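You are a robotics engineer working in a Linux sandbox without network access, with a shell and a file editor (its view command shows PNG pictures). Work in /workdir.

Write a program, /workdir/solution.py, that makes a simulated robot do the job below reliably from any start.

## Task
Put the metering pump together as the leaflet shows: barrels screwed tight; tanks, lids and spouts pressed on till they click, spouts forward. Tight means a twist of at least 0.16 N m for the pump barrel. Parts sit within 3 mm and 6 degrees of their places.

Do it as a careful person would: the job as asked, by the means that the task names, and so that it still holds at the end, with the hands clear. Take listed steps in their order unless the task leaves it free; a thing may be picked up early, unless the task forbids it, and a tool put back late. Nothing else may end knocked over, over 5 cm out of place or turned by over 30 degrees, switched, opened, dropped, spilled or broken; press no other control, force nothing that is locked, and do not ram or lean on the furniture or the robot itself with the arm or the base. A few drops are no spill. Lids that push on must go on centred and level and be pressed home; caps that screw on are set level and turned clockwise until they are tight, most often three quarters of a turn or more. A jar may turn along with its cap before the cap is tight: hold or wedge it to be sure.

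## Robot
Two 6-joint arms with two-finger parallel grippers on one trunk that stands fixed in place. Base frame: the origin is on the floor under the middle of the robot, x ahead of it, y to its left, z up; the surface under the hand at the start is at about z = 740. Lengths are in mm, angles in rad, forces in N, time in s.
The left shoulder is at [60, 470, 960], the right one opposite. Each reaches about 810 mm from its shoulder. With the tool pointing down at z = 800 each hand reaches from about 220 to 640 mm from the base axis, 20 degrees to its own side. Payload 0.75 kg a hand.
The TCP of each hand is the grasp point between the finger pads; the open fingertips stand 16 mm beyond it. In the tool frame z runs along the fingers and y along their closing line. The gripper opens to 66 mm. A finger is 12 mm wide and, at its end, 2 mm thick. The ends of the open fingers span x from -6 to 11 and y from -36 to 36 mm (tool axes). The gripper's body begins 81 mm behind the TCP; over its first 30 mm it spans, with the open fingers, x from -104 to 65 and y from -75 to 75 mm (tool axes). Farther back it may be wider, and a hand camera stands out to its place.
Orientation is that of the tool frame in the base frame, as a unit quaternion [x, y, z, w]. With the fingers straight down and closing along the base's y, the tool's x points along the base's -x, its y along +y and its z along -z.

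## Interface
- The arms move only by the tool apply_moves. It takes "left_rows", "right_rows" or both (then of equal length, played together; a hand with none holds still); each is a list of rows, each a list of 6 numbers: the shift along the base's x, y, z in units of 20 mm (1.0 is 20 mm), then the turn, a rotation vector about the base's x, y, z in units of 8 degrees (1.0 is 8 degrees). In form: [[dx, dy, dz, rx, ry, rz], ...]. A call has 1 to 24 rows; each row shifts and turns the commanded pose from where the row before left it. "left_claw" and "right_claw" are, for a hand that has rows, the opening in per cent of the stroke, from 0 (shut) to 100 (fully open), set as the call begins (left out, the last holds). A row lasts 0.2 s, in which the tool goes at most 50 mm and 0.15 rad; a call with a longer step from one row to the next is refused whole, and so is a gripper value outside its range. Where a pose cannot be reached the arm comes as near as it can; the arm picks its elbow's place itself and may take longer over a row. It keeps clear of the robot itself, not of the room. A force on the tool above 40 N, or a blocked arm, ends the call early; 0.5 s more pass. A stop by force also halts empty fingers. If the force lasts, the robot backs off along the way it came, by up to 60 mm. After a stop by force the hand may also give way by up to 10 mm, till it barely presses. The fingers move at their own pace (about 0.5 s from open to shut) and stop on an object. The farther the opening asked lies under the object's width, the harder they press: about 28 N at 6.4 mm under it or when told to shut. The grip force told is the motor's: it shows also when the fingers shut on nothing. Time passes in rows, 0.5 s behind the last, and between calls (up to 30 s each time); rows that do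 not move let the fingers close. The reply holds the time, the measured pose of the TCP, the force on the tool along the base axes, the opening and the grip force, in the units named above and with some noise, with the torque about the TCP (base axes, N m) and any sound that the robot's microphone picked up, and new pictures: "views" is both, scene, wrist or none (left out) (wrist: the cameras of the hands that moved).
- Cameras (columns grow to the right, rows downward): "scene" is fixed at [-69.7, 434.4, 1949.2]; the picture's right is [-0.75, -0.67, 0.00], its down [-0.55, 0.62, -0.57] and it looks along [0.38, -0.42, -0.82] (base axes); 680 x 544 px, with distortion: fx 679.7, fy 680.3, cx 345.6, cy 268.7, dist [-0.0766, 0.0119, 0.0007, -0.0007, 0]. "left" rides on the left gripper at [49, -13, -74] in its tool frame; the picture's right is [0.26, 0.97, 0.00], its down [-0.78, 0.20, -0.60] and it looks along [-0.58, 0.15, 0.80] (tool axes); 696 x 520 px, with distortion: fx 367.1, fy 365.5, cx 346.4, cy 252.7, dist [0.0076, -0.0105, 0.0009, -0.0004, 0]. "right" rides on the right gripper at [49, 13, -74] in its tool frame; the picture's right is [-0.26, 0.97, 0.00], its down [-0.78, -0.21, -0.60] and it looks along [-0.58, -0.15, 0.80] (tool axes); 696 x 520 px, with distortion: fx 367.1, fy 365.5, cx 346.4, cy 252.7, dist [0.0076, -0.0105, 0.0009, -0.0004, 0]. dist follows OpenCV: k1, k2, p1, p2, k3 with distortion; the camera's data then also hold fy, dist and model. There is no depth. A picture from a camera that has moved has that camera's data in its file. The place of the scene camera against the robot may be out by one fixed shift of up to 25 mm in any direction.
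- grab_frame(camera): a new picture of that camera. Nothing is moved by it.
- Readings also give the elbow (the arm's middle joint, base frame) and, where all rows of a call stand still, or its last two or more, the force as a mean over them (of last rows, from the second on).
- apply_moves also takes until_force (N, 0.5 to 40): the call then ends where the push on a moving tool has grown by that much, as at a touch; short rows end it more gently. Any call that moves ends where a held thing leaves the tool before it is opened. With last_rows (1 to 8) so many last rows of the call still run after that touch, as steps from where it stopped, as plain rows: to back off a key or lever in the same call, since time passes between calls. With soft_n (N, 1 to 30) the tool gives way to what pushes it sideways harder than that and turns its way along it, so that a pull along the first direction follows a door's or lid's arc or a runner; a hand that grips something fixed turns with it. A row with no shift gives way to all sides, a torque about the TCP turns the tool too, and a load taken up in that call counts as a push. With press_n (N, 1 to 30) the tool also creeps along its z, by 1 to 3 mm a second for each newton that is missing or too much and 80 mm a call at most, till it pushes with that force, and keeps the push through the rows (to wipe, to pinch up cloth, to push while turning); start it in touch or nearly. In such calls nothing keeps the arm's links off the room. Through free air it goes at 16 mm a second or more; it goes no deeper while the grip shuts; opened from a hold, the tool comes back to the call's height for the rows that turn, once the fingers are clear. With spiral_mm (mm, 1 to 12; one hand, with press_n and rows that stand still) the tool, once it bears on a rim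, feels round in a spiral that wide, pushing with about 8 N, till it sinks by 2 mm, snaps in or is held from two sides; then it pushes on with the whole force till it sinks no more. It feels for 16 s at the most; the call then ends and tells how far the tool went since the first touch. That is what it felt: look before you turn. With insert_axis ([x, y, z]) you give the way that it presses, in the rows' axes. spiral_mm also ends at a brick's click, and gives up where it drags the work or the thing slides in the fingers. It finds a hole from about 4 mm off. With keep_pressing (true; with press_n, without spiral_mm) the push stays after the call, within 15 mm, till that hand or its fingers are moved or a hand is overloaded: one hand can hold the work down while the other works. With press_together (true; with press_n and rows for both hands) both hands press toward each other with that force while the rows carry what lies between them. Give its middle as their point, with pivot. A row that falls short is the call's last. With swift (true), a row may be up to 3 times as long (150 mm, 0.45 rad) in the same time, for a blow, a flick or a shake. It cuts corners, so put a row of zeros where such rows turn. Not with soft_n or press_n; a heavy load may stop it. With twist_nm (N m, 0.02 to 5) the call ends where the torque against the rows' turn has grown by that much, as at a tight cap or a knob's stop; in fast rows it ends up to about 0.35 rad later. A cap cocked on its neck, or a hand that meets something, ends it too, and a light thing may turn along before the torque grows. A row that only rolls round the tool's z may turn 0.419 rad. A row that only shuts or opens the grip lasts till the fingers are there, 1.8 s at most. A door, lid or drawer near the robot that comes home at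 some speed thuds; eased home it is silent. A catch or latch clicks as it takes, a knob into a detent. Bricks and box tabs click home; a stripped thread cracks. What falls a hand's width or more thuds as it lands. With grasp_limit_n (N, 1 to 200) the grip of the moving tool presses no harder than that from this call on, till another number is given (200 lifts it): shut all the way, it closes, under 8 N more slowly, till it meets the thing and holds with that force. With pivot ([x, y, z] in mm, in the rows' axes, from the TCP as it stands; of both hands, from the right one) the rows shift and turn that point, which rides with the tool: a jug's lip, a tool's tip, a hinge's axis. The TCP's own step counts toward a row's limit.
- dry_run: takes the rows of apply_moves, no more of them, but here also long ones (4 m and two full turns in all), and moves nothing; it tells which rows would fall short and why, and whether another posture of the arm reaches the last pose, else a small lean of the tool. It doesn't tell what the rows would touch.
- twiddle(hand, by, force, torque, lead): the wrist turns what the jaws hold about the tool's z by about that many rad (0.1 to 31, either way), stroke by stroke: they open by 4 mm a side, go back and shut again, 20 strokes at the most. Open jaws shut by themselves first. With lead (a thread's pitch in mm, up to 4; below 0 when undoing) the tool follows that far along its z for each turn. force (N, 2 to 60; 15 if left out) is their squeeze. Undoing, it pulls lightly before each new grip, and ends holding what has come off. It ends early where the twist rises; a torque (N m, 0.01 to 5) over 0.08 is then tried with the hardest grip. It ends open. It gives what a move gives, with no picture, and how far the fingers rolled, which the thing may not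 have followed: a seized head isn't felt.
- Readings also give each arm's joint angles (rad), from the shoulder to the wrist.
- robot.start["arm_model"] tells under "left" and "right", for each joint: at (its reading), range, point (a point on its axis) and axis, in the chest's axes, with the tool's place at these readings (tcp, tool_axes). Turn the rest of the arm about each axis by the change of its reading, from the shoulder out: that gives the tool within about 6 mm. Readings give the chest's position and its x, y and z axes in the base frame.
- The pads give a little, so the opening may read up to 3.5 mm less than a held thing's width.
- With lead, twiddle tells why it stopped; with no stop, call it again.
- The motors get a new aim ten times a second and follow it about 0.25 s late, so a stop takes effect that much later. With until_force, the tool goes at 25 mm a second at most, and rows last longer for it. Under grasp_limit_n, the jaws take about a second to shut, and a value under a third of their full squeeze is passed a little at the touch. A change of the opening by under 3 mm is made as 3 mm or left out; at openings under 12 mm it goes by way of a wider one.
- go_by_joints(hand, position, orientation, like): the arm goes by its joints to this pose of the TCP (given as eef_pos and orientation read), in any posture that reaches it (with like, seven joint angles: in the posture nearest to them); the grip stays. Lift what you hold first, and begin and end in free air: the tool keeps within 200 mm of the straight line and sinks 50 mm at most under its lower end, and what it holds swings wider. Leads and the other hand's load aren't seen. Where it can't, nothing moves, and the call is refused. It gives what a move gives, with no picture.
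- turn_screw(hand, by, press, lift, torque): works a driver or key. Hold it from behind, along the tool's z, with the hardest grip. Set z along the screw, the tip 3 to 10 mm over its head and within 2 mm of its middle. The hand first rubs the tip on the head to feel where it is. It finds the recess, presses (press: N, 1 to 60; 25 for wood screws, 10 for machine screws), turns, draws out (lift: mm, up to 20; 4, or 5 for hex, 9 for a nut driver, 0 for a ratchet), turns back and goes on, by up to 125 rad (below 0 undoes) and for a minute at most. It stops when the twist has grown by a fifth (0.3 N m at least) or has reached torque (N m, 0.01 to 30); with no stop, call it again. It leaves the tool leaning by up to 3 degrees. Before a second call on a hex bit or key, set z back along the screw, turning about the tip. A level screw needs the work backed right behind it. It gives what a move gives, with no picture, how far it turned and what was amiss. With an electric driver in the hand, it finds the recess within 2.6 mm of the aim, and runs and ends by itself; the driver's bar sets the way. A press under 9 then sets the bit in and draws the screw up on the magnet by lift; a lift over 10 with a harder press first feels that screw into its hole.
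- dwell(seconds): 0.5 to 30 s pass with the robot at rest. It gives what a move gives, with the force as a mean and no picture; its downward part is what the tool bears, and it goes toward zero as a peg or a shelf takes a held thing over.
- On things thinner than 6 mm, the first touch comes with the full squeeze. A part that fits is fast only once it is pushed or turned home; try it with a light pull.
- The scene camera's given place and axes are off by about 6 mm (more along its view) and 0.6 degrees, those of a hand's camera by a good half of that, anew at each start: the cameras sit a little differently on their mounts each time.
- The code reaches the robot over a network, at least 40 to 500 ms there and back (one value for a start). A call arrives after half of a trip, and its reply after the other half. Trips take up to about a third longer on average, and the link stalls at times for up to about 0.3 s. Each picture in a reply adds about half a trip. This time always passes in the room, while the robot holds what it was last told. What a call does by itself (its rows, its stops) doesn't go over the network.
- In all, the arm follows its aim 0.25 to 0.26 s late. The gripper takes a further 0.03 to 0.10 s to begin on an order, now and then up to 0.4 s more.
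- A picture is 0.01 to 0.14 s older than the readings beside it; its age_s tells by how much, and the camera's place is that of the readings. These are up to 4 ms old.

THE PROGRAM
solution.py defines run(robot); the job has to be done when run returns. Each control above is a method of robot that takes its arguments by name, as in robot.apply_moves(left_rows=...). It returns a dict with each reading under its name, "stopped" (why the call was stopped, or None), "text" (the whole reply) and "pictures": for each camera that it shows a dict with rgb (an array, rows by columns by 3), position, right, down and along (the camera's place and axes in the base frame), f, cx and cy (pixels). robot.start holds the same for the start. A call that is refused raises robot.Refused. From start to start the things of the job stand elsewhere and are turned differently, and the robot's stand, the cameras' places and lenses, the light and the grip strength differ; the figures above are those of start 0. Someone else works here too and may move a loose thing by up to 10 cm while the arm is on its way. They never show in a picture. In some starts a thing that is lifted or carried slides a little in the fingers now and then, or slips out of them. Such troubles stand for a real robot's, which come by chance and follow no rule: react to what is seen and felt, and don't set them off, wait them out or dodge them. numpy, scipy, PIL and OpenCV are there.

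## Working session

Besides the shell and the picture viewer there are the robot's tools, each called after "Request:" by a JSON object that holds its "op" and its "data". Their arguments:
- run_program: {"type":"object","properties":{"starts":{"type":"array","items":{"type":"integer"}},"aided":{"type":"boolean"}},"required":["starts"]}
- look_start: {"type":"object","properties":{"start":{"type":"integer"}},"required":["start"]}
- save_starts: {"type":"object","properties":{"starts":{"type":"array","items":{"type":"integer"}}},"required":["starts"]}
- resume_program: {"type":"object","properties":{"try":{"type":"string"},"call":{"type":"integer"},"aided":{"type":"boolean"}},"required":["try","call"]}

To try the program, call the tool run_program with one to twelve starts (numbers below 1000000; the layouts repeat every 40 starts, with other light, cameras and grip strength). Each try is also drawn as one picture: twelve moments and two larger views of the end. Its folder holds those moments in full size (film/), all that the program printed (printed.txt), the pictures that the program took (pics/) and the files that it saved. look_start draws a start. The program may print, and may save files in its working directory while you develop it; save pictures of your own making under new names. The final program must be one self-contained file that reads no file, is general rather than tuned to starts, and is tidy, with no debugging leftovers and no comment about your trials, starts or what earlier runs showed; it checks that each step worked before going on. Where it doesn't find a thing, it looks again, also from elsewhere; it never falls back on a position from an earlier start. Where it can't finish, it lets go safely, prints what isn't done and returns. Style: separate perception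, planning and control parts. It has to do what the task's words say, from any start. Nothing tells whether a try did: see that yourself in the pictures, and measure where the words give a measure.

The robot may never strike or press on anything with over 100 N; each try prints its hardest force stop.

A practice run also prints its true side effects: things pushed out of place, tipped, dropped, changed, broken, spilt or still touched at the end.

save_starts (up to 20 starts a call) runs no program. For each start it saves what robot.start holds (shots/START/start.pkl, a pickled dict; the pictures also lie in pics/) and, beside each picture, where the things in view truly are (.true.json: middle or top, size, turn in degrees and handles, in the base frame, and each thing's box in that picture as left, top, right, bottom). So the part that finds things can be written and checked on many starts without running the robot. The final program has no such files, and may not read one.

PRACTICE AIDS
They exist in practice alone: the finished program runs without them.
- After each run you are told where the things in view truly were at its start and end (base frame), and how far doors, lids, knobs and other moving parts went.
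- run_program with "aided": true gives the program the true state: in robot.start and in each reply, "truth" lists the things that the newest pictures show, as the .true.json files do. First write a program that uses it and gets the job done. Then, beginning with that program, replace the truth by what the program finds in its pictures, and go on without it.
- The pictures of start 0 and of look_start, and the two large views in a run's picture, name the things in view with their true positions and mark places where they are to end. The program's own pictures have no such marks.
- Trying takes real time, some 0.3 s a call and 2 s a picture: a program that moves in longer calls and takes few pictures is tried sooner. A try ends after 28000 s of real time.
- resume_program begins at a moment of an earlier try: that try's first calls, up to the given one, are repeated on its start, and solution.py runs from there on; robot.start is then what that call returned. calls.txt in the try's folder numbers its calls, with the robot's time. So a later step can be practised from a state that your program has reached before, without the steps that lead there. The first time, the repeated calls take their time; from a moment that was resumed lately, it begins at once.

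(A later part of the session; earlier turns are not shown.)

View /tmp/m.png

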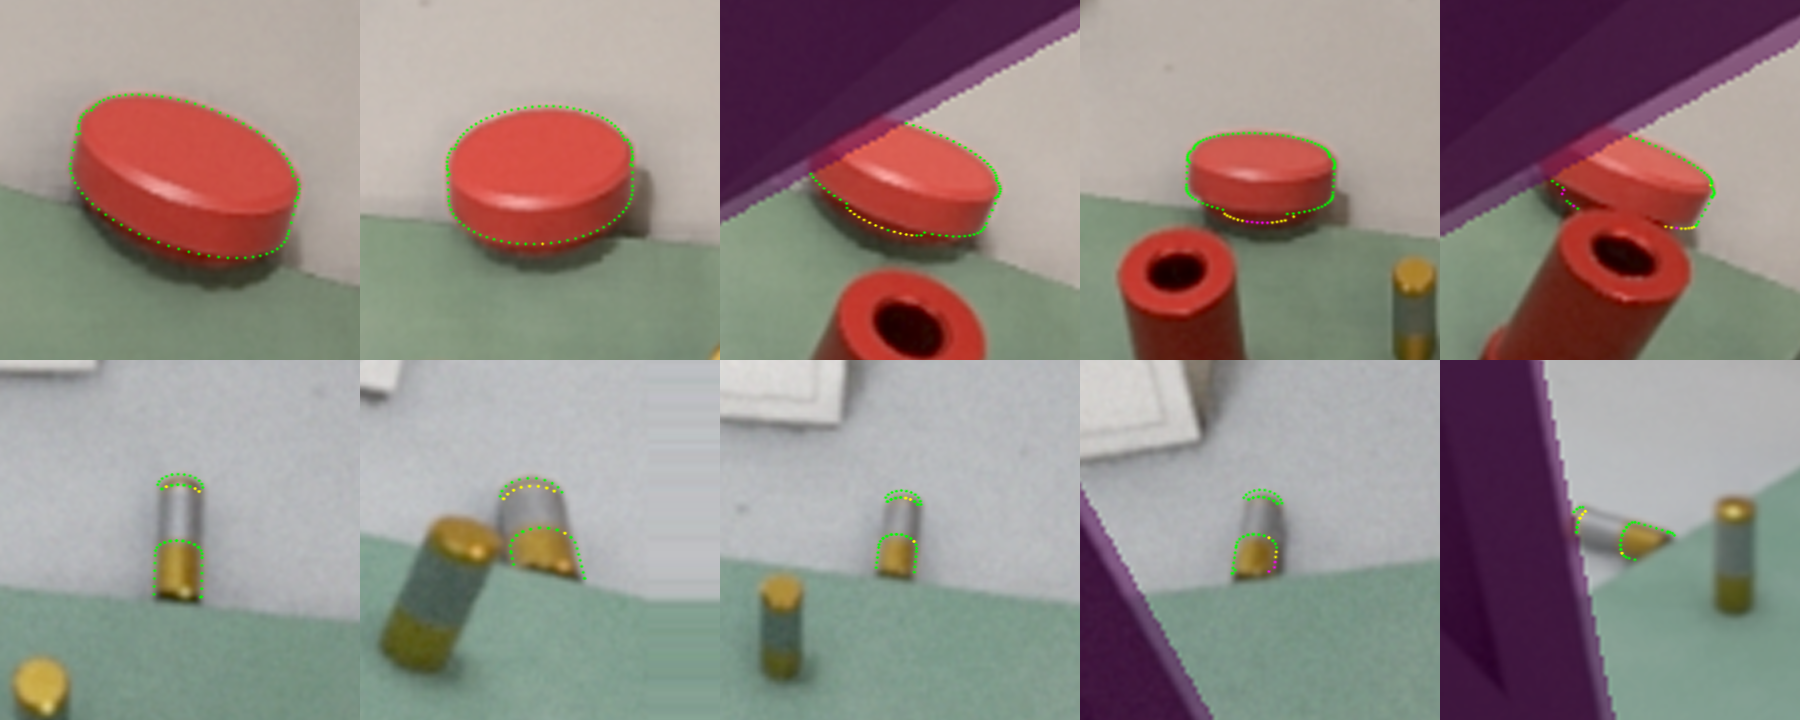

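```bash
cd /workdir && wc -l src/*.py && cat src/a_geometry.py src/b_shapes.py
```

```text
  104 src/a_geometry.py
   99 src/b2_kit.py
  107 src/b_shapes.py
   40 src/c2_world.py
  265 src/c_vision.py
  188 src/d_finding.py
  101 src/e_kinematics.py
  165 src/f2_plan.py
  153 src/f_space.py
  148 src/g_control.py
   75 src/h_hands.py
 1445 total
import functools
import itertools
import math
from dataclasses import dataclass, replace
from operator import itemgetter

import cv2
import numpy as np
from scipy.optimize import least_squares
from scipy.spatial import ConvexHull
from scipy.spatial.transform import Rotation

# =============================================================================================
# Geometry
# =============================================================================================

X, Y, Z = np.eye(3)
DOWN = np.diag([-1.0, 1.0, -1.0])


def unit(v):
    return v / (np.linalg.norm(v, axis=-1, keepdims=True) + 1e-12)


def rot_y(angle):
    c, s = math.cos(angle), math.sin(angle)
    return np.array([[c, 0, s], [0, 1, 0], [-s, 0, c]])


def rot_z(angle):
    c, s = math.cos(angle), math.sin(angle)
    return np.array([[c, -s, 0], [s, c, 0], [0, 0, 1]])


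def from_rotvec(v):
    return cv2.Rodrigues(np.array(v, float))[0]


def to_rotvec(R):
    sine = np.array([R[2, 1] - R[1, 2], R[0, 2] - R[2, 0], R[1, 0] - R[0, 1]]) / 2
    angle = math.atan2(math.hypot(*sine), (R.trace() - 1) / 2)
    return sine / np.sinc(angle / math.pi) if angle < 3 else Rotation.from_matrix(R).as_rotvec()


def align(a, b):
    """The smallest rotation that takes direction a to direction b."""
    axis = np.cross(a, b)
    if np.linalg.norm(axis) < 1e-9:
        return np.eye(3) if a @ b > 0 else from_rotvec(unit(np.cross(a, [0.6, 0.8, 0])) * math.pi)
    return from_rotvec(unit(axis) * math.atan2(np.linalg.norm(axis), a @ b))


def wrap(angle):
    return (angle + math.pi) % (2 * math.pi) - math.pi


def pose(p=(0, 0, 0), R=None):
    T = np.eye(4)
    T[:3, 3] = p
    if R is not None:
        T[:3, :3] = R
    return T


def inverse(T):
    return pose(-T[:3, :3].T @ T[:3, 3], T[:3, :3].T)


def move(T, points):
    return np.asarray(points) @ T[:3, :3].T + T[:3, 3]


def shifted(T, shift):
    return pose(T[:3, 3] + shift, T[:3, :3])


def turned(T, R, pivot):
    return pose(pivot + R @ (T[:3, 3] - pivot), R @ T[:3, :3])


def displaced(T, step):
    """T shifted by step[:3] and turned about its own origin by step[3:], both in outer axes."""
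    return pose(T[:3, 3] + step[:3], from_rotvec(step[3:]) @ T[:3, :3])


def difference(T, start):
    """The step for which displaced(start, step) is T."""
    return np.r_[T[:3, 3] - start[:3, 3], to_rotvec(T[:3, :3] @ start[:3, :3].T)]


def tilt_of(T):
    return math.acos(min(1.0, max(-1.0, T[2, 2])))


def yaw_of(T):
    return math.atan2(T[1, 0] - T[0, 1], T[0, 0] + T[1, 1])


def ramp(x, low, high):
    return np.clip((x - low) / (high - low), 0, 1)


TRACE=[] #dev
def trace(*a): [f(*a) for f in TRACE] #dev
from a_geometry import *
# =============================================================================================
# The kit: shapes of the parts and their places on the pump base (mm)
# =============================================================================================

GREEN, BLUE, RED, BRASS, WOOD, GREY, WHITE, BLACK, UNKNOWN = range(9)


class Shape:
    """A union of cylinders (end, end, radius, material) and boxes (corner, corner, material)."""

    def __init__(self, rods=(), boxes=()):
        self.foot = np.array([r[0] for r in rods], float).reshape(-1, 3)
        span = np.array([r[1] for r in rods], float).reshape(-1, 3) - self.foot
        self.axis, self.length = unit(span), np.linalg.norm(span, axis=1)
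        self.radius = np.array([r[2] for r in rods], float)
        self.low = np.array([b[0] for b in boxes], float).reshape(-1, 3)
        self.high = np.array([b[1] for b in boxes], float).reshape(-1, 3)
        self.material = np.array([piece[-1] for piece in (*rods, *boxes)])
        self._sample_edges()
        self._sample_surface()
        ends = np.array([self.edge_points.min(0), self.edge_points.max(0)])
        self.centre, self.top = ends.mean(0), ends[1, 2]
        self.bound = np.linalg.norm(self.edge_points - self.centre, axis=1).max()

    def _sample_edges(self):
        """Points along the rims and box edges, and along the axes for the cylinders' flanks."""
        edges, flanks = [], []
        for k, (foot, axis, length, radius) in enumerate(
                zip(self.foot, self.axis, self.length, self.radius)):
            count = int(np.clip(radius * 4, 12, 72))
            angle = np.arange(count) * 2 * math.pi / count
            out = np.c_[np.cos(angle), np.sin(angle), np.zeros(count)] @ align(Z, axis).T
            gap = 2 * math.pi * radius / count
            for height in (0, length) if length > 0.5 else (length,):
                edges += [(foot + axis * height + o * radius, np.cross(axis, o) * gap, k) for o in out]
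            count = int(length / 2)
            flanks += [(foot + axis * length * (i + 0.5) / count, axis * length / count, k)
                       for i in range(count)]
        for k, (low, high) in enumerate(zip(self.low, self.high), len(self.foot)):
            for along, a, b in itertools.product(range(3), (0, 1), (0, 1)):
                count = int(np.clip((high - low)[along] / 2.5, 1, 50))
                step = np.eye(3)[along] * (high - low) / count
                start = low + np.roll([0, a, b], along) * (high - low)
                edges += [(start + step * (i + 0.5), step, k) for i in range(count)]
        self.edge_points, self.edge_steps, self.edge_pieces = map(np.array, zip(*edges))
        self.flanks = tuple(map(np.array, zip(*flanks))) if flanks else None

    def _sample_surface(self):
        """Points all over the cylinders and along the boxes' edges."""
        points = [self.edge_points[self.edge_pieces >= len(self.foot)]]
        for foot, axis, length, radius in zip(self.foot, self.axis, self.length, self.radius):
            rings = [(radius, height) for height in np.linspace(0, length, int(length / 6) + 2)]
            rings += itertools.product(np.arange(radius - 6, 0, -6), (0, length))
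            for size, height in rings:
                angle = np.linspace(0, 2 * math.pi, int(size) + 5, endpoint=False)
                ring = np.c_[np.cos(angle), np.sin(angle), 0 * angle] * size
                points.append(foot + axis * height + ring @ align(Z, axis).T)
        points = np.vstack(points)
        self.surface = points[self.distance(points) > -0.5]

    def edges(self, eye):
        """Points that may lie on an outline seen from the eye, their tangents and their pieces."""
        if self.flanks is None:
            return self.edge_points, self.edge_steps, self.edge_pieces
        centre, step, piece = self.flanks
        axis, radius = self.axis[piece], self.radius[piece, None]
        out = eye - centre
        out -= axis * (out * axis).sum(1, keepdims=True)
        ratio = np.minimum(radius / (np.linalg.norm(out, axis=1, keepdims=True) + 1e-9), 1)
        middle = centre + unit(out) * radius * ratio
        side = np.cross(axis, unit(out)) * radius * np.sqrt(1 - ratio ** 2)
        return (np.vstack([self.edge_points, middle + side, middle - side]),
                np.vstack([self.edge_steps, step, step]), np.r_[self.edge_pieces, piece, piece])

    def cast(self, eye, rays):
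        """How far each unit ray goes to the shape (inf if it misses), and the piece that it hits."""
        start = eye - self.foot
        start_along = (start * self.axis).sum(1)
        ray_along = rays @ self.axis.T + 1e-12
        a = np.maximum(1 - ray_along ** 2, 1e-12)
        b = rays @ start.T - ray_along * start_along
        c = (start ** 2).sum(1) - start_along ** 2 - self.radius ** 2
        root = np.sqrt(np.maximum(b * b - a * c, 0))
        caps = -start_along / ray_along, (self.length - start_along) / ray_along
        slabs = [(corner - eye) / (rays[:, None] + 1e-12) for corner in (self.low, self.high)]
        enter = np.hstack([np.maximum((-b - root) / a, np.minimum(*caps)), np.minimum(*slabs).max(2)])
        leave = np.hstack([np.minimum((-b + root) / a, np.maximum(*caps)), np.maximum(*slabs).min(2)])
        enter[(enter >= leave) | (enter < 0)] = np.inf
        return enter.min(1), enter.argmin(1)

    def distance(self, points):
        """Signed distance of each point from the shape."""
        start = points[:, None] - self.foot
        along = (start * self.axis).sum(2)
        rods = np.stack([np.sqrt(np.maximum((start ** 2).sum(2) - along ** 2, 0)) - self.radius,
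                         np.abs(along - self.length / 2) - self.length / 2], 2)
        boxes = np.maximum(self.low - points[:, None], points[:, None] - self.high)
        return np.hstack([np.linalg.norm(np.maximum(d, 0), axis=2) + np.minimum(d.max(2), 0)
                          for d in (rods, boxes)]).min(1)


def stack(sections, at=(0, 0)):
    """Upright cylinders (bottom, top, radius, material) on one axis."""
    return [((*at, bottom), (*at, top), radius, material) for bottom, top, radius, material in sections]
```

```bash
cd /workdir && cat src/b2_kit.py src/c2_world.py
```

```text
from b_shapes import *

PLATE_TOP, TABLE_TOP = 30.0, -10.0
SIDES = {BLUE: 1, RED: -1}
BOSS, SPIGOT, NIPPLE = np.array([-18.0, 45.0]), np.array([52.0, 45.0]), np.array([-68.0, 20.5])


def base_shape():
    rods = []
    for colour, boss_mark, boss, spigot_mark, spigot in ((BLUE, 21.3, 11.8, 30.8, 11.55), (RED, 19.3, 9.95, 24.75, 9.8)):
        side = [1, SIDES[colour]]
        rods += stack([(30, 30.1, boss_mark, colour), (30, 39.5, boss, BRASS)], BOSS * side)
        rods += stack([(30, 30.1, spigot_mark, colour), (30, 40.7, spigot, BRASS)], SPIGOT * side)
        rods += stack([(30, 40, 3.9, BRASS)], NIPPLE * side)
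    return Shape(rods, [((-83.6, -83.4, 6.6), (86.3, 83.4, 30), GREY), ((-95, -100, 0), (95, 100, 6.6), BLACK)])


BASE = base_shape()
BOARD = Shape(boxes=[((-135, -440, TABLE_TOP), (205, 440, 0), GREEN)])
TABLE = Shape(boxes=[((-400, -900, TABLE_TOP - 30), (600, 900, TABLE_TOP), GREY)])
LEAFLET = Shape(boxes=[((0, -210, 0), (2, 210, 282), WHITE)])
LEAFLET_LEAN = math.radians(20)


@dataclass(eq=False)
class Kind:
    """A kind of thing. Its frame has the origin in the middle of its foot and z along its axis."""
    name: str
    family: str
    colour: int             # by which it is looked for
    shape: Shape
    grips: tuple = ()       # (height on the axis, width there, depth beyond the TCP)
    seat: float = 0.0       # height of its foot over the foot of what it goes on
    entry: float = 0.0      # how far it slides on before it is home
    ups: tuple = (Z, X, -Z)     # its directions that can point up when it rests
    round: bool = True

    def resting(self, up, step=15):
        """Its poses at rest on level ground at the origin, with a direction up, for each turn that differs."""
        R = align(up, Z)
        middle = R @ self.shape.centre * [1, 1, 0] if up[2] == 0 else 0 * Z
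        level = pose(-middle - Z * (self.shape.surface @ R[2]).min(), R)
        angles = [0] if self.round and up[2] else np.radians(np.arange(0, 360, step))
        return [pose(R=rot_z(angle)) @ level for angle in angles]


def barrel(name, colour, radius, bore):
    shape = Shape(stack([(0, 11, radius + 2.1, colour), (11, 57.5, radius, colour), (57.5, 57.6, bore, BLACK)]))
    return Kind(name, "barrel", colour, shape, [(44, 2 * radius, 3), (32, 2 * radius, 6)], PLATE_TOP, 9.5)


def tank(name, colour, radius):
    shape = Shape(stack([(0, 13.6, radius, colour), (13.6, 94.2, radius, WHITE), (94.2, 94.3, radius - 3.1, UNKNOWN)]))
    return Kind(name, "tank", colour, shape, [(72, 2 * radius, 3), (56, 2 * radius, 6)], PLATE_TOP, 33)


def lid(name, colour, radius):
    shape = Shape(stack([(0, 6.5, radius - 11, colour), (6.5, 16.5, radius, colour), (16.5, 19, radius - 1.8, colour)]))
    return Kind(name, "lid", colour, shape, [(13, 2 * radius, 9)], 89, 6)


def piston(name, colour, radius):
    shape = Shape(stack([(0, 0.8, radius - 1, colour), (0.8, 3.7, radius, colour), (3.7, 5.8, radius, BLACK),
                         (5.8, 14.8, radius, colour), (14.8, 16.9, radius, BLACK), (16.9, 20.5, radius, colour),
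                         (20.5, 21.5, radius - 1, colour), (21.5, 60, 3.9, GREY), (60, 73.5, 5.9, colour),
                         (73.5, 90, 2.93, GREY), (90, 91, 1.93, GREY)]))
    return Kind(name, "piston", colour, shape, [(67, 12, 6)], 10.6, 47.4, (Z, X))


def strainer():
    shape = Shape(stack([(0, 13, 5.8, BRASS), (13, 29.4, 5.8, GREY), (29.4, 32.6, 5.8, BRASS)]))
    return Kind("strainer", "strainer", BRASS, shape, [(27, 12, 8), (24, 12, 13)], PLATE_TOP, 10.7)


def yoke():
    holes = [rod for side in (1, -1) for rod in stack([(14.6, 14.7, 3.66, BLACK)], (0, 44.6 * side))]
    shape = Shape(stack([(14.6, 26, 7, BLACK), (26, 36.8, 16.6, BLACK), (36.8, 39.5, 15, BLACK)]) + holes,
                  [((-10.7, -57.4, 0), (10.7, 57.4, 14.3), GREEN), ((-10.7, -57.4, 14.3), (10.7, 57.4, 14.6), GREY)])
    return Kind("yoke", "yoke", BLACK, shape, [(31, 34, 7)], 74, 17, round=False)


def spout():
    tube = [(-out, 0, height) for out, height in
            ((0, 23.7), (0, 55), (3.1, 62.3), (10.5, 65.4), (41.4, 65.4), (46, 63.5), (47.9, 58.9), (47.9, 49.7))]
    shape = Shape(stack([(0, 23.7, 9.85, BLACK)]) + [(a, b, 3, GREY) for a, b in zip(tube, tube[1:])])
    return Kind("spout", "spout", BLACK, shape, [(15, 20, 7), (44, 6, 4)], PLATE_TOP, 10, (Z, Y, -Y), False)


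STRAINER, YOKE, SPOUT = strainer(), yoke(), spout()
RACK = Kind("rack", "rack", WOOD, Shape(boxes=[((-22.3, -115, 0), (22.3, 115, 12), WOOD)]), ups=(Z,), round=False)
PEG = Kind("peg", "peg", WOOD, Shape(stack([(0, 12, 3.9, WOOD)])), ups=(Z,))
LEAFLET_STEPS = [
    [barrel("blue barrel", BLUE, 16.25, 9.95), barrel("red barrel", RED, 14.25, 7.45)],
    [STRAINER, STRAINER],
    [tank("resin tank", BLUE, 28), tank("hardener tank", RED, 22)],
    [lid("blue lid", BLUE, 28.8), lid("red lid", RED, 22.8)],
    [piston("blue piston", BLUE, 9), piston("red piston", RED, 6.45)],
    [YOKE],
    [SPOUT, SPOUT]]
from c_vision import *
# =============================================================================================
# What is known of the table
# =============================================================================================


@dataclass(eq=False)
class Part:
    kind: Kind
    pose: np.ndarray = None     # None while it is not known, or in a hand
    side: int = 0               # of the pump on which it has been mounted: 1 left, -1 right
    mounted: bool = False


class World:
    """Poses are in the frame that the pump base had when it was first seen."""

    def __init__(self):
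        self.base = pose()
        self.fixtures = [(BOARD, pose()), (TABLE, pose())]
        self.parts = [Part(kind) for step in LEAFLET_STEPS for kind in step]

    def bodies(self, *without):
        placed = [(part.kind.shape, part.pose) for part in self.parts if part.pose is not None and part not in without]
        return [(BASE, self.base)] + self.fixtures + placed

    def supports(self, kind, side):
        """The mounted parts that a part goes on; none for one that goes on the base."""
        below = {"lid": "tank", "piston": "barrel", "yoke": "piston"}.get(kind.family)
        return [part for part in self.parts if part.mounted and part.kind.family == below and side in (0, part.side)]

    def seat(self, kind, side):
        """The pose in which a part is home."""
        supports = self.supports(kind, side)
        if not supports:
            socket = {"barrel": BOSS, "spout": NIPPLE}.get(kind.family, SPIGOT)
            return self.base @ pose([*socket * [1, side], kind.seat])
        mouths = [move(part.pose, Z * (kind.seat + kind.entry)) for part in supports]
        across = (mouths[0] - mouths[1]) * supports[0].side if len(mouths) > 1 else self.base[:3, 1]
        return pose(np.mean(mouths, 0) - Z * kind.entry, rot_z(math.atan2(-across[0], across[1])))
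```

```bash
cd /workdir && cat src/c_vision.py
```

```text
from b2_kit import *
# =============================================================================================
# Perception: pictures, outlines and pose fitting
# =============================================================================================

BOARD_TINT = np.array([-0.22, -0.17])      # log(R/G) and log(B/G) of the board in white light
FINGER = [np.array(hull) for hull in (     # convex hulls in tool axes, y from the jaw's opening
    [(8.3, 0, 16), (-1.7, 0, 16), (8, 1, 16), (-1, 1, 16), (20, 6.5, -37), (19.4, 23.8, -36.4),
     (-27.7, 7.5, -58.9), (-9, 20, -25), (3, 9.2, -59.4)],
    [(20, 6.3, -39), (25.5, 26, -43.3), (27, 9, -48), (28.1, 25, -47.7), (30, 10, -56), (28, 24.9, -54.5),
     (27, 11, -64), (20.4, 24.6, -62.1), (8, 11, -75), (5.7, 28.3, -72.3), (3, 7, -36), (3, 26, -36)])]


class Lighting:
    """How the green board looks to one camera; it gives the white point and the exposure."""

    def __init__(self):
        self.tint, self.level = BOARD_TINT, math.log(100)

    def update(self, red, blue, level):
        green, warm = -0.8 * red - 0.6 * blue, 0.6 * red - 0.8 * blue
        board = (green > 0.16) & (green < 0.5) & (np.abs(warm) < 0.3) & (level > math.log(45))
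        if board.mean() > 0.03:
            self.tint = np.array([np.median(red[board]), np.median(blue[board])])
            self.level = np.median(level[board])


def material_maps(rgb, lighting):
    """For each pixel, how well it matches each material (0 to 1)."""
    logs = np.log(cv2.GaussianBlur(rgb.astype(np.float32), (0, 0), 0.8) + 8)
    red, blue, level = logs[..., 0] - logs[..., 1], logs[..., 2] - logs[..., 1], logs.max(2)
    lighting.update(red[::4, ::4], blue[::4, ::4], level[::4, ::4])
    white = (lighting.tint - BOARD_TINT).astype(np.float32)
    red, blue, level = red - white[0], blue - white[1], level - np.float32(lighting.level)
    maps = np.zeros((UNKNOWN + 1, *level.shape), np.float32)
    maps[BLUE] = ramp(blue, 0.10, 0.26) * ramp(-red, 0.05, 0.2)
    maps[RED] = ramp(red + 0.6 * blue, 0.14, 0.32)
    maps[BRASS] = ramp(-blue - np.maximum(red, 0), 0.27, 0.45)
    rest = np.clip(1 - maps.sum(0), 0, 1)
    maps[WOOD] = rest * ramp(0.6 * red - 0.8 * blue, 0.2, 0.34)
    maps[GREEN] = (rest - maps[WOOD]) * ramp(-0.8 * red - 0.6 * blue, 0.10, 0.19) * ramp(level, -1.3, -0.9)
    neutral = rest - maps[WOOD] - maps[GREEN]
    maps[BLACK] = np.maximum(neutral * ramp(-level, 0.15, 0.55), ramp(-level, 1.0, 1.4))
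    maps[WHITE] = neutral * ramp(level, -0.3, 0.1)
    maps[GREY] = neutral * ramp(level, -0.9, -0.5)
    return maps


class View:
    """One picture with the best known pose of its camera."""

    def __init__(self, picture, camera, lighting):
        self.rgb = np.ascontiguousarray(picture["rgb"], np.uint8)
        self.size = np.array(self.rgb.shape[1::-1])
        self.focal = np.array([picture["f"], picture.get("fy", picture["f"])])
        self.middle = np.array([picture["cx"], picture["cy"]])
        self.lens = np.array(picture.get("dist", np.zeros(5)), float)
        self.camera = camera
        self.maps = (material_maps(self.rgb, lighting) * 255).astype(np.uint8)
        self.free = np.ones(self.rgb.shape[:2], np.uint8)

    @property
    def eye(self):
        return self.camera[:3, 3]

    def project(self, points):
        local = (points - self.eye) @ self.camera[:3, :3]
        flat = np.clip(local[..., :2] / np.maximum(local[..., 2:], 1e-3), -30, 30)
        return (flat + self._bend(np.clip(flat, -1.1, 1.1))) * self.focal + self.middle

    def rays(self, pixels):
        bent = (pixels - self.middle) / self.focal
        flat = bent - self._bend(bent - self._bend(bent))
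        return unit(np.c_[flat, np.ones(len(flat))]) @ self.camera[:3, :3].T

    def _bend(self, flat):
        k1, k2, p1, p2, k3 = self.lens
        x, y = flat[..., 0], flat[..., 1]
        r2 = x * x + y * y
        radial = r2 * (k1 + r2 * (k2 + r2 * k3))
        return np.stack([x * radial + 2 * p1 * x * y + p2 * (r2 + 2 * x * x),
                         y * radial + 2 * p2 * x * y + p1 * (r2 + 2 * y * y)], -1)

    def _index(self, pixels):
        at = np.clip(np.rint(pixels), 0, self.size - 1).astype(int)
        return at[..., 1], at[..., 0]

    def sees(self, pixels):
        inside = ((pixels > 2) & (pixels < self.size - 3)).all(-1)
        return inside & (self.free[self._index(pixels)] > 0)

    def match(self, material, pixels):
        return self.maps[(material, *self._index(pixels))] / np.float32(255)

    def brightness(self, pixels):
        return np.log(self.rgb[self._index(pixels)].mean(-1) + 8)

    def finger_rims(self, tool, opening):
        """For each piece of the fingers, the corners on its outline: in tool axes and in the picture."""
        for hull, side in itertools.product(FINGER, (1, -1)):
            corners = (hull + Y * opening / 2) * [1, side, 1]
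            pixels = self.project(move(tool, corners))
            rim = cv2.convexHull(pixels.astype(np.float32), returnPoints=False)[:, 0]
            yield corners[rim], pixels[rim]

    def hide_fingers(self, tool, opening, margin=3):
        self.free[:] = 1
        for _, pixels in self.finger_rims(tool, opening):
            cv2.fillConvexPoly(self.free, np.rint(pixels).astype(np.int32), 0)
        self.free = cv2.erode(self.free, np.ones((2 * margin + 1, 2 * margin + 1), np.uint8))


def cast(scene, eye, rays):
    """Depth, material, body and piece that each ray meets in a list of (shape, pose)."""
    depth = np.full(len(rays), np.inf)
    material, body, piece = np.full(len(rays), UNKNOWN), np.full(len(rays), -1), np.full(len(rays), -1)
    for k, (shape, T) in enumerate(scene):
        to_centre = move(T, shape.centre) - eye
        near = np.flatnonzero(to_centre @ to_centre - (rays @ to_centre) ** 2 < (shape.bound + 1) ** 2)
        if len(near):
            reach, hit = shape.cast(move(inverse(T), eye), rays[near] @ T[:3, :3])
            first = reach < depth[near]
            near, hit = near[first], hit[first]
            depth[near], material[near], body[near], piece[near] = reach[first], shape.material[hit], k, hit
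    return depth, material, body, piece


@dataclass
class Outline:
    points: np.ndarray      # in the shape's frame
    pixels: np.ndarray
    normals: np.ndarray     # in the picture, pointing out of the piece
    inner: np.ndarray       # materials on both sides
    outer: np.ndarray
    weight: np.ndarray


def visible_outline(view, shape, T, others):
    """The edges of a shape that should show in a view as borders between materials."""
    points, steps, pieces = shape.edges(move(inverse(T), view.eye))
    pixels = view.project(move(T, points))
    tangents = view.project(move(T, points + steps * 0.01)) - pixels
    keep = view.sees(pixels)
    points, pixels, tangents, pieces = points[keep], pixels[keep], tangents[keep] * 100, pieces[keep]
    normals = unit(tangents[:, ::-1] * [1, -1])
    probes = np.vstack([pixels, pixels + normals * 0.8, pixels - normals * 0.8])
    depth, material, body, piece = (
        a.reshape(3, -1) for a in cast([(shape, T), *others], view.eye, view.rays(probes)))
    own = (body == 0) & (piece == pieces)
    keep = (own[1] != own[2]) & (material[1] != material[2])
    keep &= depth[0] > np.linalg.norm(move(T, points) - view.eye, axis=1) - 1.5
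    normals[own[1]] *= -1
    inner, outer = np.where(own[1], material[1:], material[:0:-1])
    weight = np.minimum(np.linalg.norm(tangents, axis=1) / 4, 1)
    return Outline(points[keep], pixels[keep], normals[keep], inner[keep], outer[keep], weight[keep])


def find_edges(view, outline, reach):
    """Offset of the best matching edge along each normal (px), and how clear it is (0 to 1)."""
    offsets = np.arange(-reach - 4, reach + 5)
    probes = outline.pixels[:, None] + outline.normals[:, None] * offsets[:, None]
    tangents = outline.normals[:, None, ::-1] * [1, -1]
    colours = np.mean([cv2.remap(view.rgb, (probes + tangents * k).astype(np.float32), None, cv2.INTER_LINEAR)
                       for k in (-1, 0, 1)], 0, np.float32)

    def at(values, shift):
        return values[:, 4 + shift:len(offsets) - 4 + shift]

    def sides(material):
        match = view.match(material[:, None], probes)
        return (at(match, -2) + at(match, -3)) / 2, (at(match, 2) + at(match, 3)) / 2

    step = (at(colours, 1) - at(colours, -1)) + 0.4 * (at(colours, 2) - at(colours, -2))
    slope = np.linalg.norm(step, axis=2)
    (inner_in, inner_out), (outer_in, outer_out) = sides(outline.inner), sides(outline.outer)
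    contrast = np.clip(np.maximum(inner_in - inner_out, (outer_out - outer_in) * (0.5 + inner_in / 2)), 0, 1)
    darker_inside = (outline.inner == BLACK) * 1 - (outline.outer == BLACK)
    possible = at(view.sees(probes), 0) & (darker_inside[:, None] * step.sum(2) >= 0)
    strong = slope ** 2 / (slope ** 2 + 35 ** 2)
    clear = (0.7 * contrast * slope / (slope + 15) + 0.3 * strong) * possible
    clear[:, 1:-1] *= (slope[:, 1:-1] >= slope[:, :-2]) & (slope[:, 1:-1] >= slope[:, 2:])
    score = clear * np.exp(-0.5 * (offsets[4:-4] / reach) ** 2)
    best, rows = score[:, 1:-1].argmax(1) + 1, np.arange(len(score))
    before, peak, after = (slope[rows, best + k] for k in (-1, 0, 1))
    fraction = np.clip(0.5 * (after - before) / np.maximum(2 * peak - before - after, 1e-3), -0.5, 0.5)
    return best - reach + fraction, clear[rows, best]


@dataclass
class Fit:
    pose: np.ndarray
    information: np.ndarray     # inverse covariance of a step about the shape's origin
    found: float                # weight of the edges that were found where the shape has them
    expected: float             # weight of the edges that should show

    @property
    def share(self):
        return self.found / max(self.expected, 1e-9)


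def edge_equations(view, T, outline, reach):
    """Linear equations (rows, offsets, weights) that the edges of one view put on a step of T."""
    offsets, clear = find_edges(view, outline, reach)
    points = move(T, outline.points)
    slopes = np.stack([((view.project(points + axis * 0.01) - outline.pixels) * outline.normals).sum(1)
                       for axis in (X, Y, Z)], 1) * 100
    return np.c_[slopes, np.cross(points - T[:3, 3], slopes)], offsets, outline.weight * ramp(clear, 0.03, 0.5)


def robust_step(rows, offsets, weights, prior, away, reach):
    """Solves edge equations, with little heed to outliers, for a step and its information matrix."""
    step = np.zeros(len(prior))
    for scale in np.geomspace(reach, max(reach / 6, 0.5), 6):
        trust = weights / (1 + ((offsets - rows @ step) / scale) ** 2) ** 2 / max(scale, 1) ** 2
        information = (rows.T * trust) @ rows
        step = np.linalg.solve(information + prior, (rows.T * trust) @ offsets - prior @ away)
    return step, information


def fit_pose(views, shape, start, prior, others=(), reaches=(12, 8, 5, 3, 3), guess=None):
    """Moves a shape onto its edges in the views. The prior is an information matrix about start."""
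    T, fit = start if guess is None else guess, Fit(start, np.zeros((6, 6)), 0.0, 0.0)
    for reach in reaches:
        outlines = [(view, visible_outline(view, shape, T, others)) for view in views]
        equations = [edge_equations(view, T, line, reach) for view, line in outlines if len(line.points)]
        if not equations:
            break
        rows, offsets, weights = map(np.concatenate, zip(*equations))
        step, information = robust_step(rows, offsets, weights, prior, difference(T, start), reach)
        T = displaced(T, step)
        fit = Fit(T, information, float(weights[np.abs(offsets - rows @ step) < 1.2].sum()),
                  float(sum(line.weight.sum() for _, line in outlines)))
    return fit


def spread(shift, turn):
    """An information matrix from standard deviations (mm and degrees, one or three of each)."""
    return np.diag(np.r_[np.ones(3) * shift, np.radians(np.ones(3) * turn)] ** -2.0)


def spread_about(T, frame, shift, turn):
    """The same for a pose T, with the deviations given about the origin and the axes of another frame."""
    axes, lever = frame[:3, :3].T, frame[:3, 3] - T[:3, 3]
    change = np.block([[axes, axes @ np.cross(np.eye(3), lever).T], [0 * axes, axes]])
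    return change.T @ spread(shift, turn) @ change


def finger_shift(view, tool, opening):
    """How far the open fingers are from where the tool's pose has them, in tool axes."""
    shift = np.zeros(3)
    for reach in (30, 16, 8, 4, 3):
        T, points, normals = tool @ pose(shift), [], []
        for corners, pixels in view.finger_rims(T, opening):
            points += [np.linspace(a, b, 24)[2:-2] for a, b in zip(corners, np.roll(corners, -1, 0))]
            normals.append(np.repeat(unit((np.roll(pixels, -1, 0) - pixels)[:, ::-1] * [1, -1]), 20, 0))
        points, normals = np.vstack(points), np.vstack(normals)
        pixels = view.project(move(T, points))
        view.hide_fingers(T, opening, 0)
        keep = view.sees(pixels + 3 * normals)
        view.free[:] = 1
        same = np.ones(keep.sum(), int)
        outline = Outline(points[keep], pixels[keep], normals[keep], BLACK * same, UNKNOWN * same, 0.3 * same)
        rows, offsets, weights = edge_equations(view, T, outline, reach)
        shift += robust_step(rows[:, :3] @ T[:3, :3], offsets, weights, np.eye(3) / 16, shift, reach)[0]
    return shift
```

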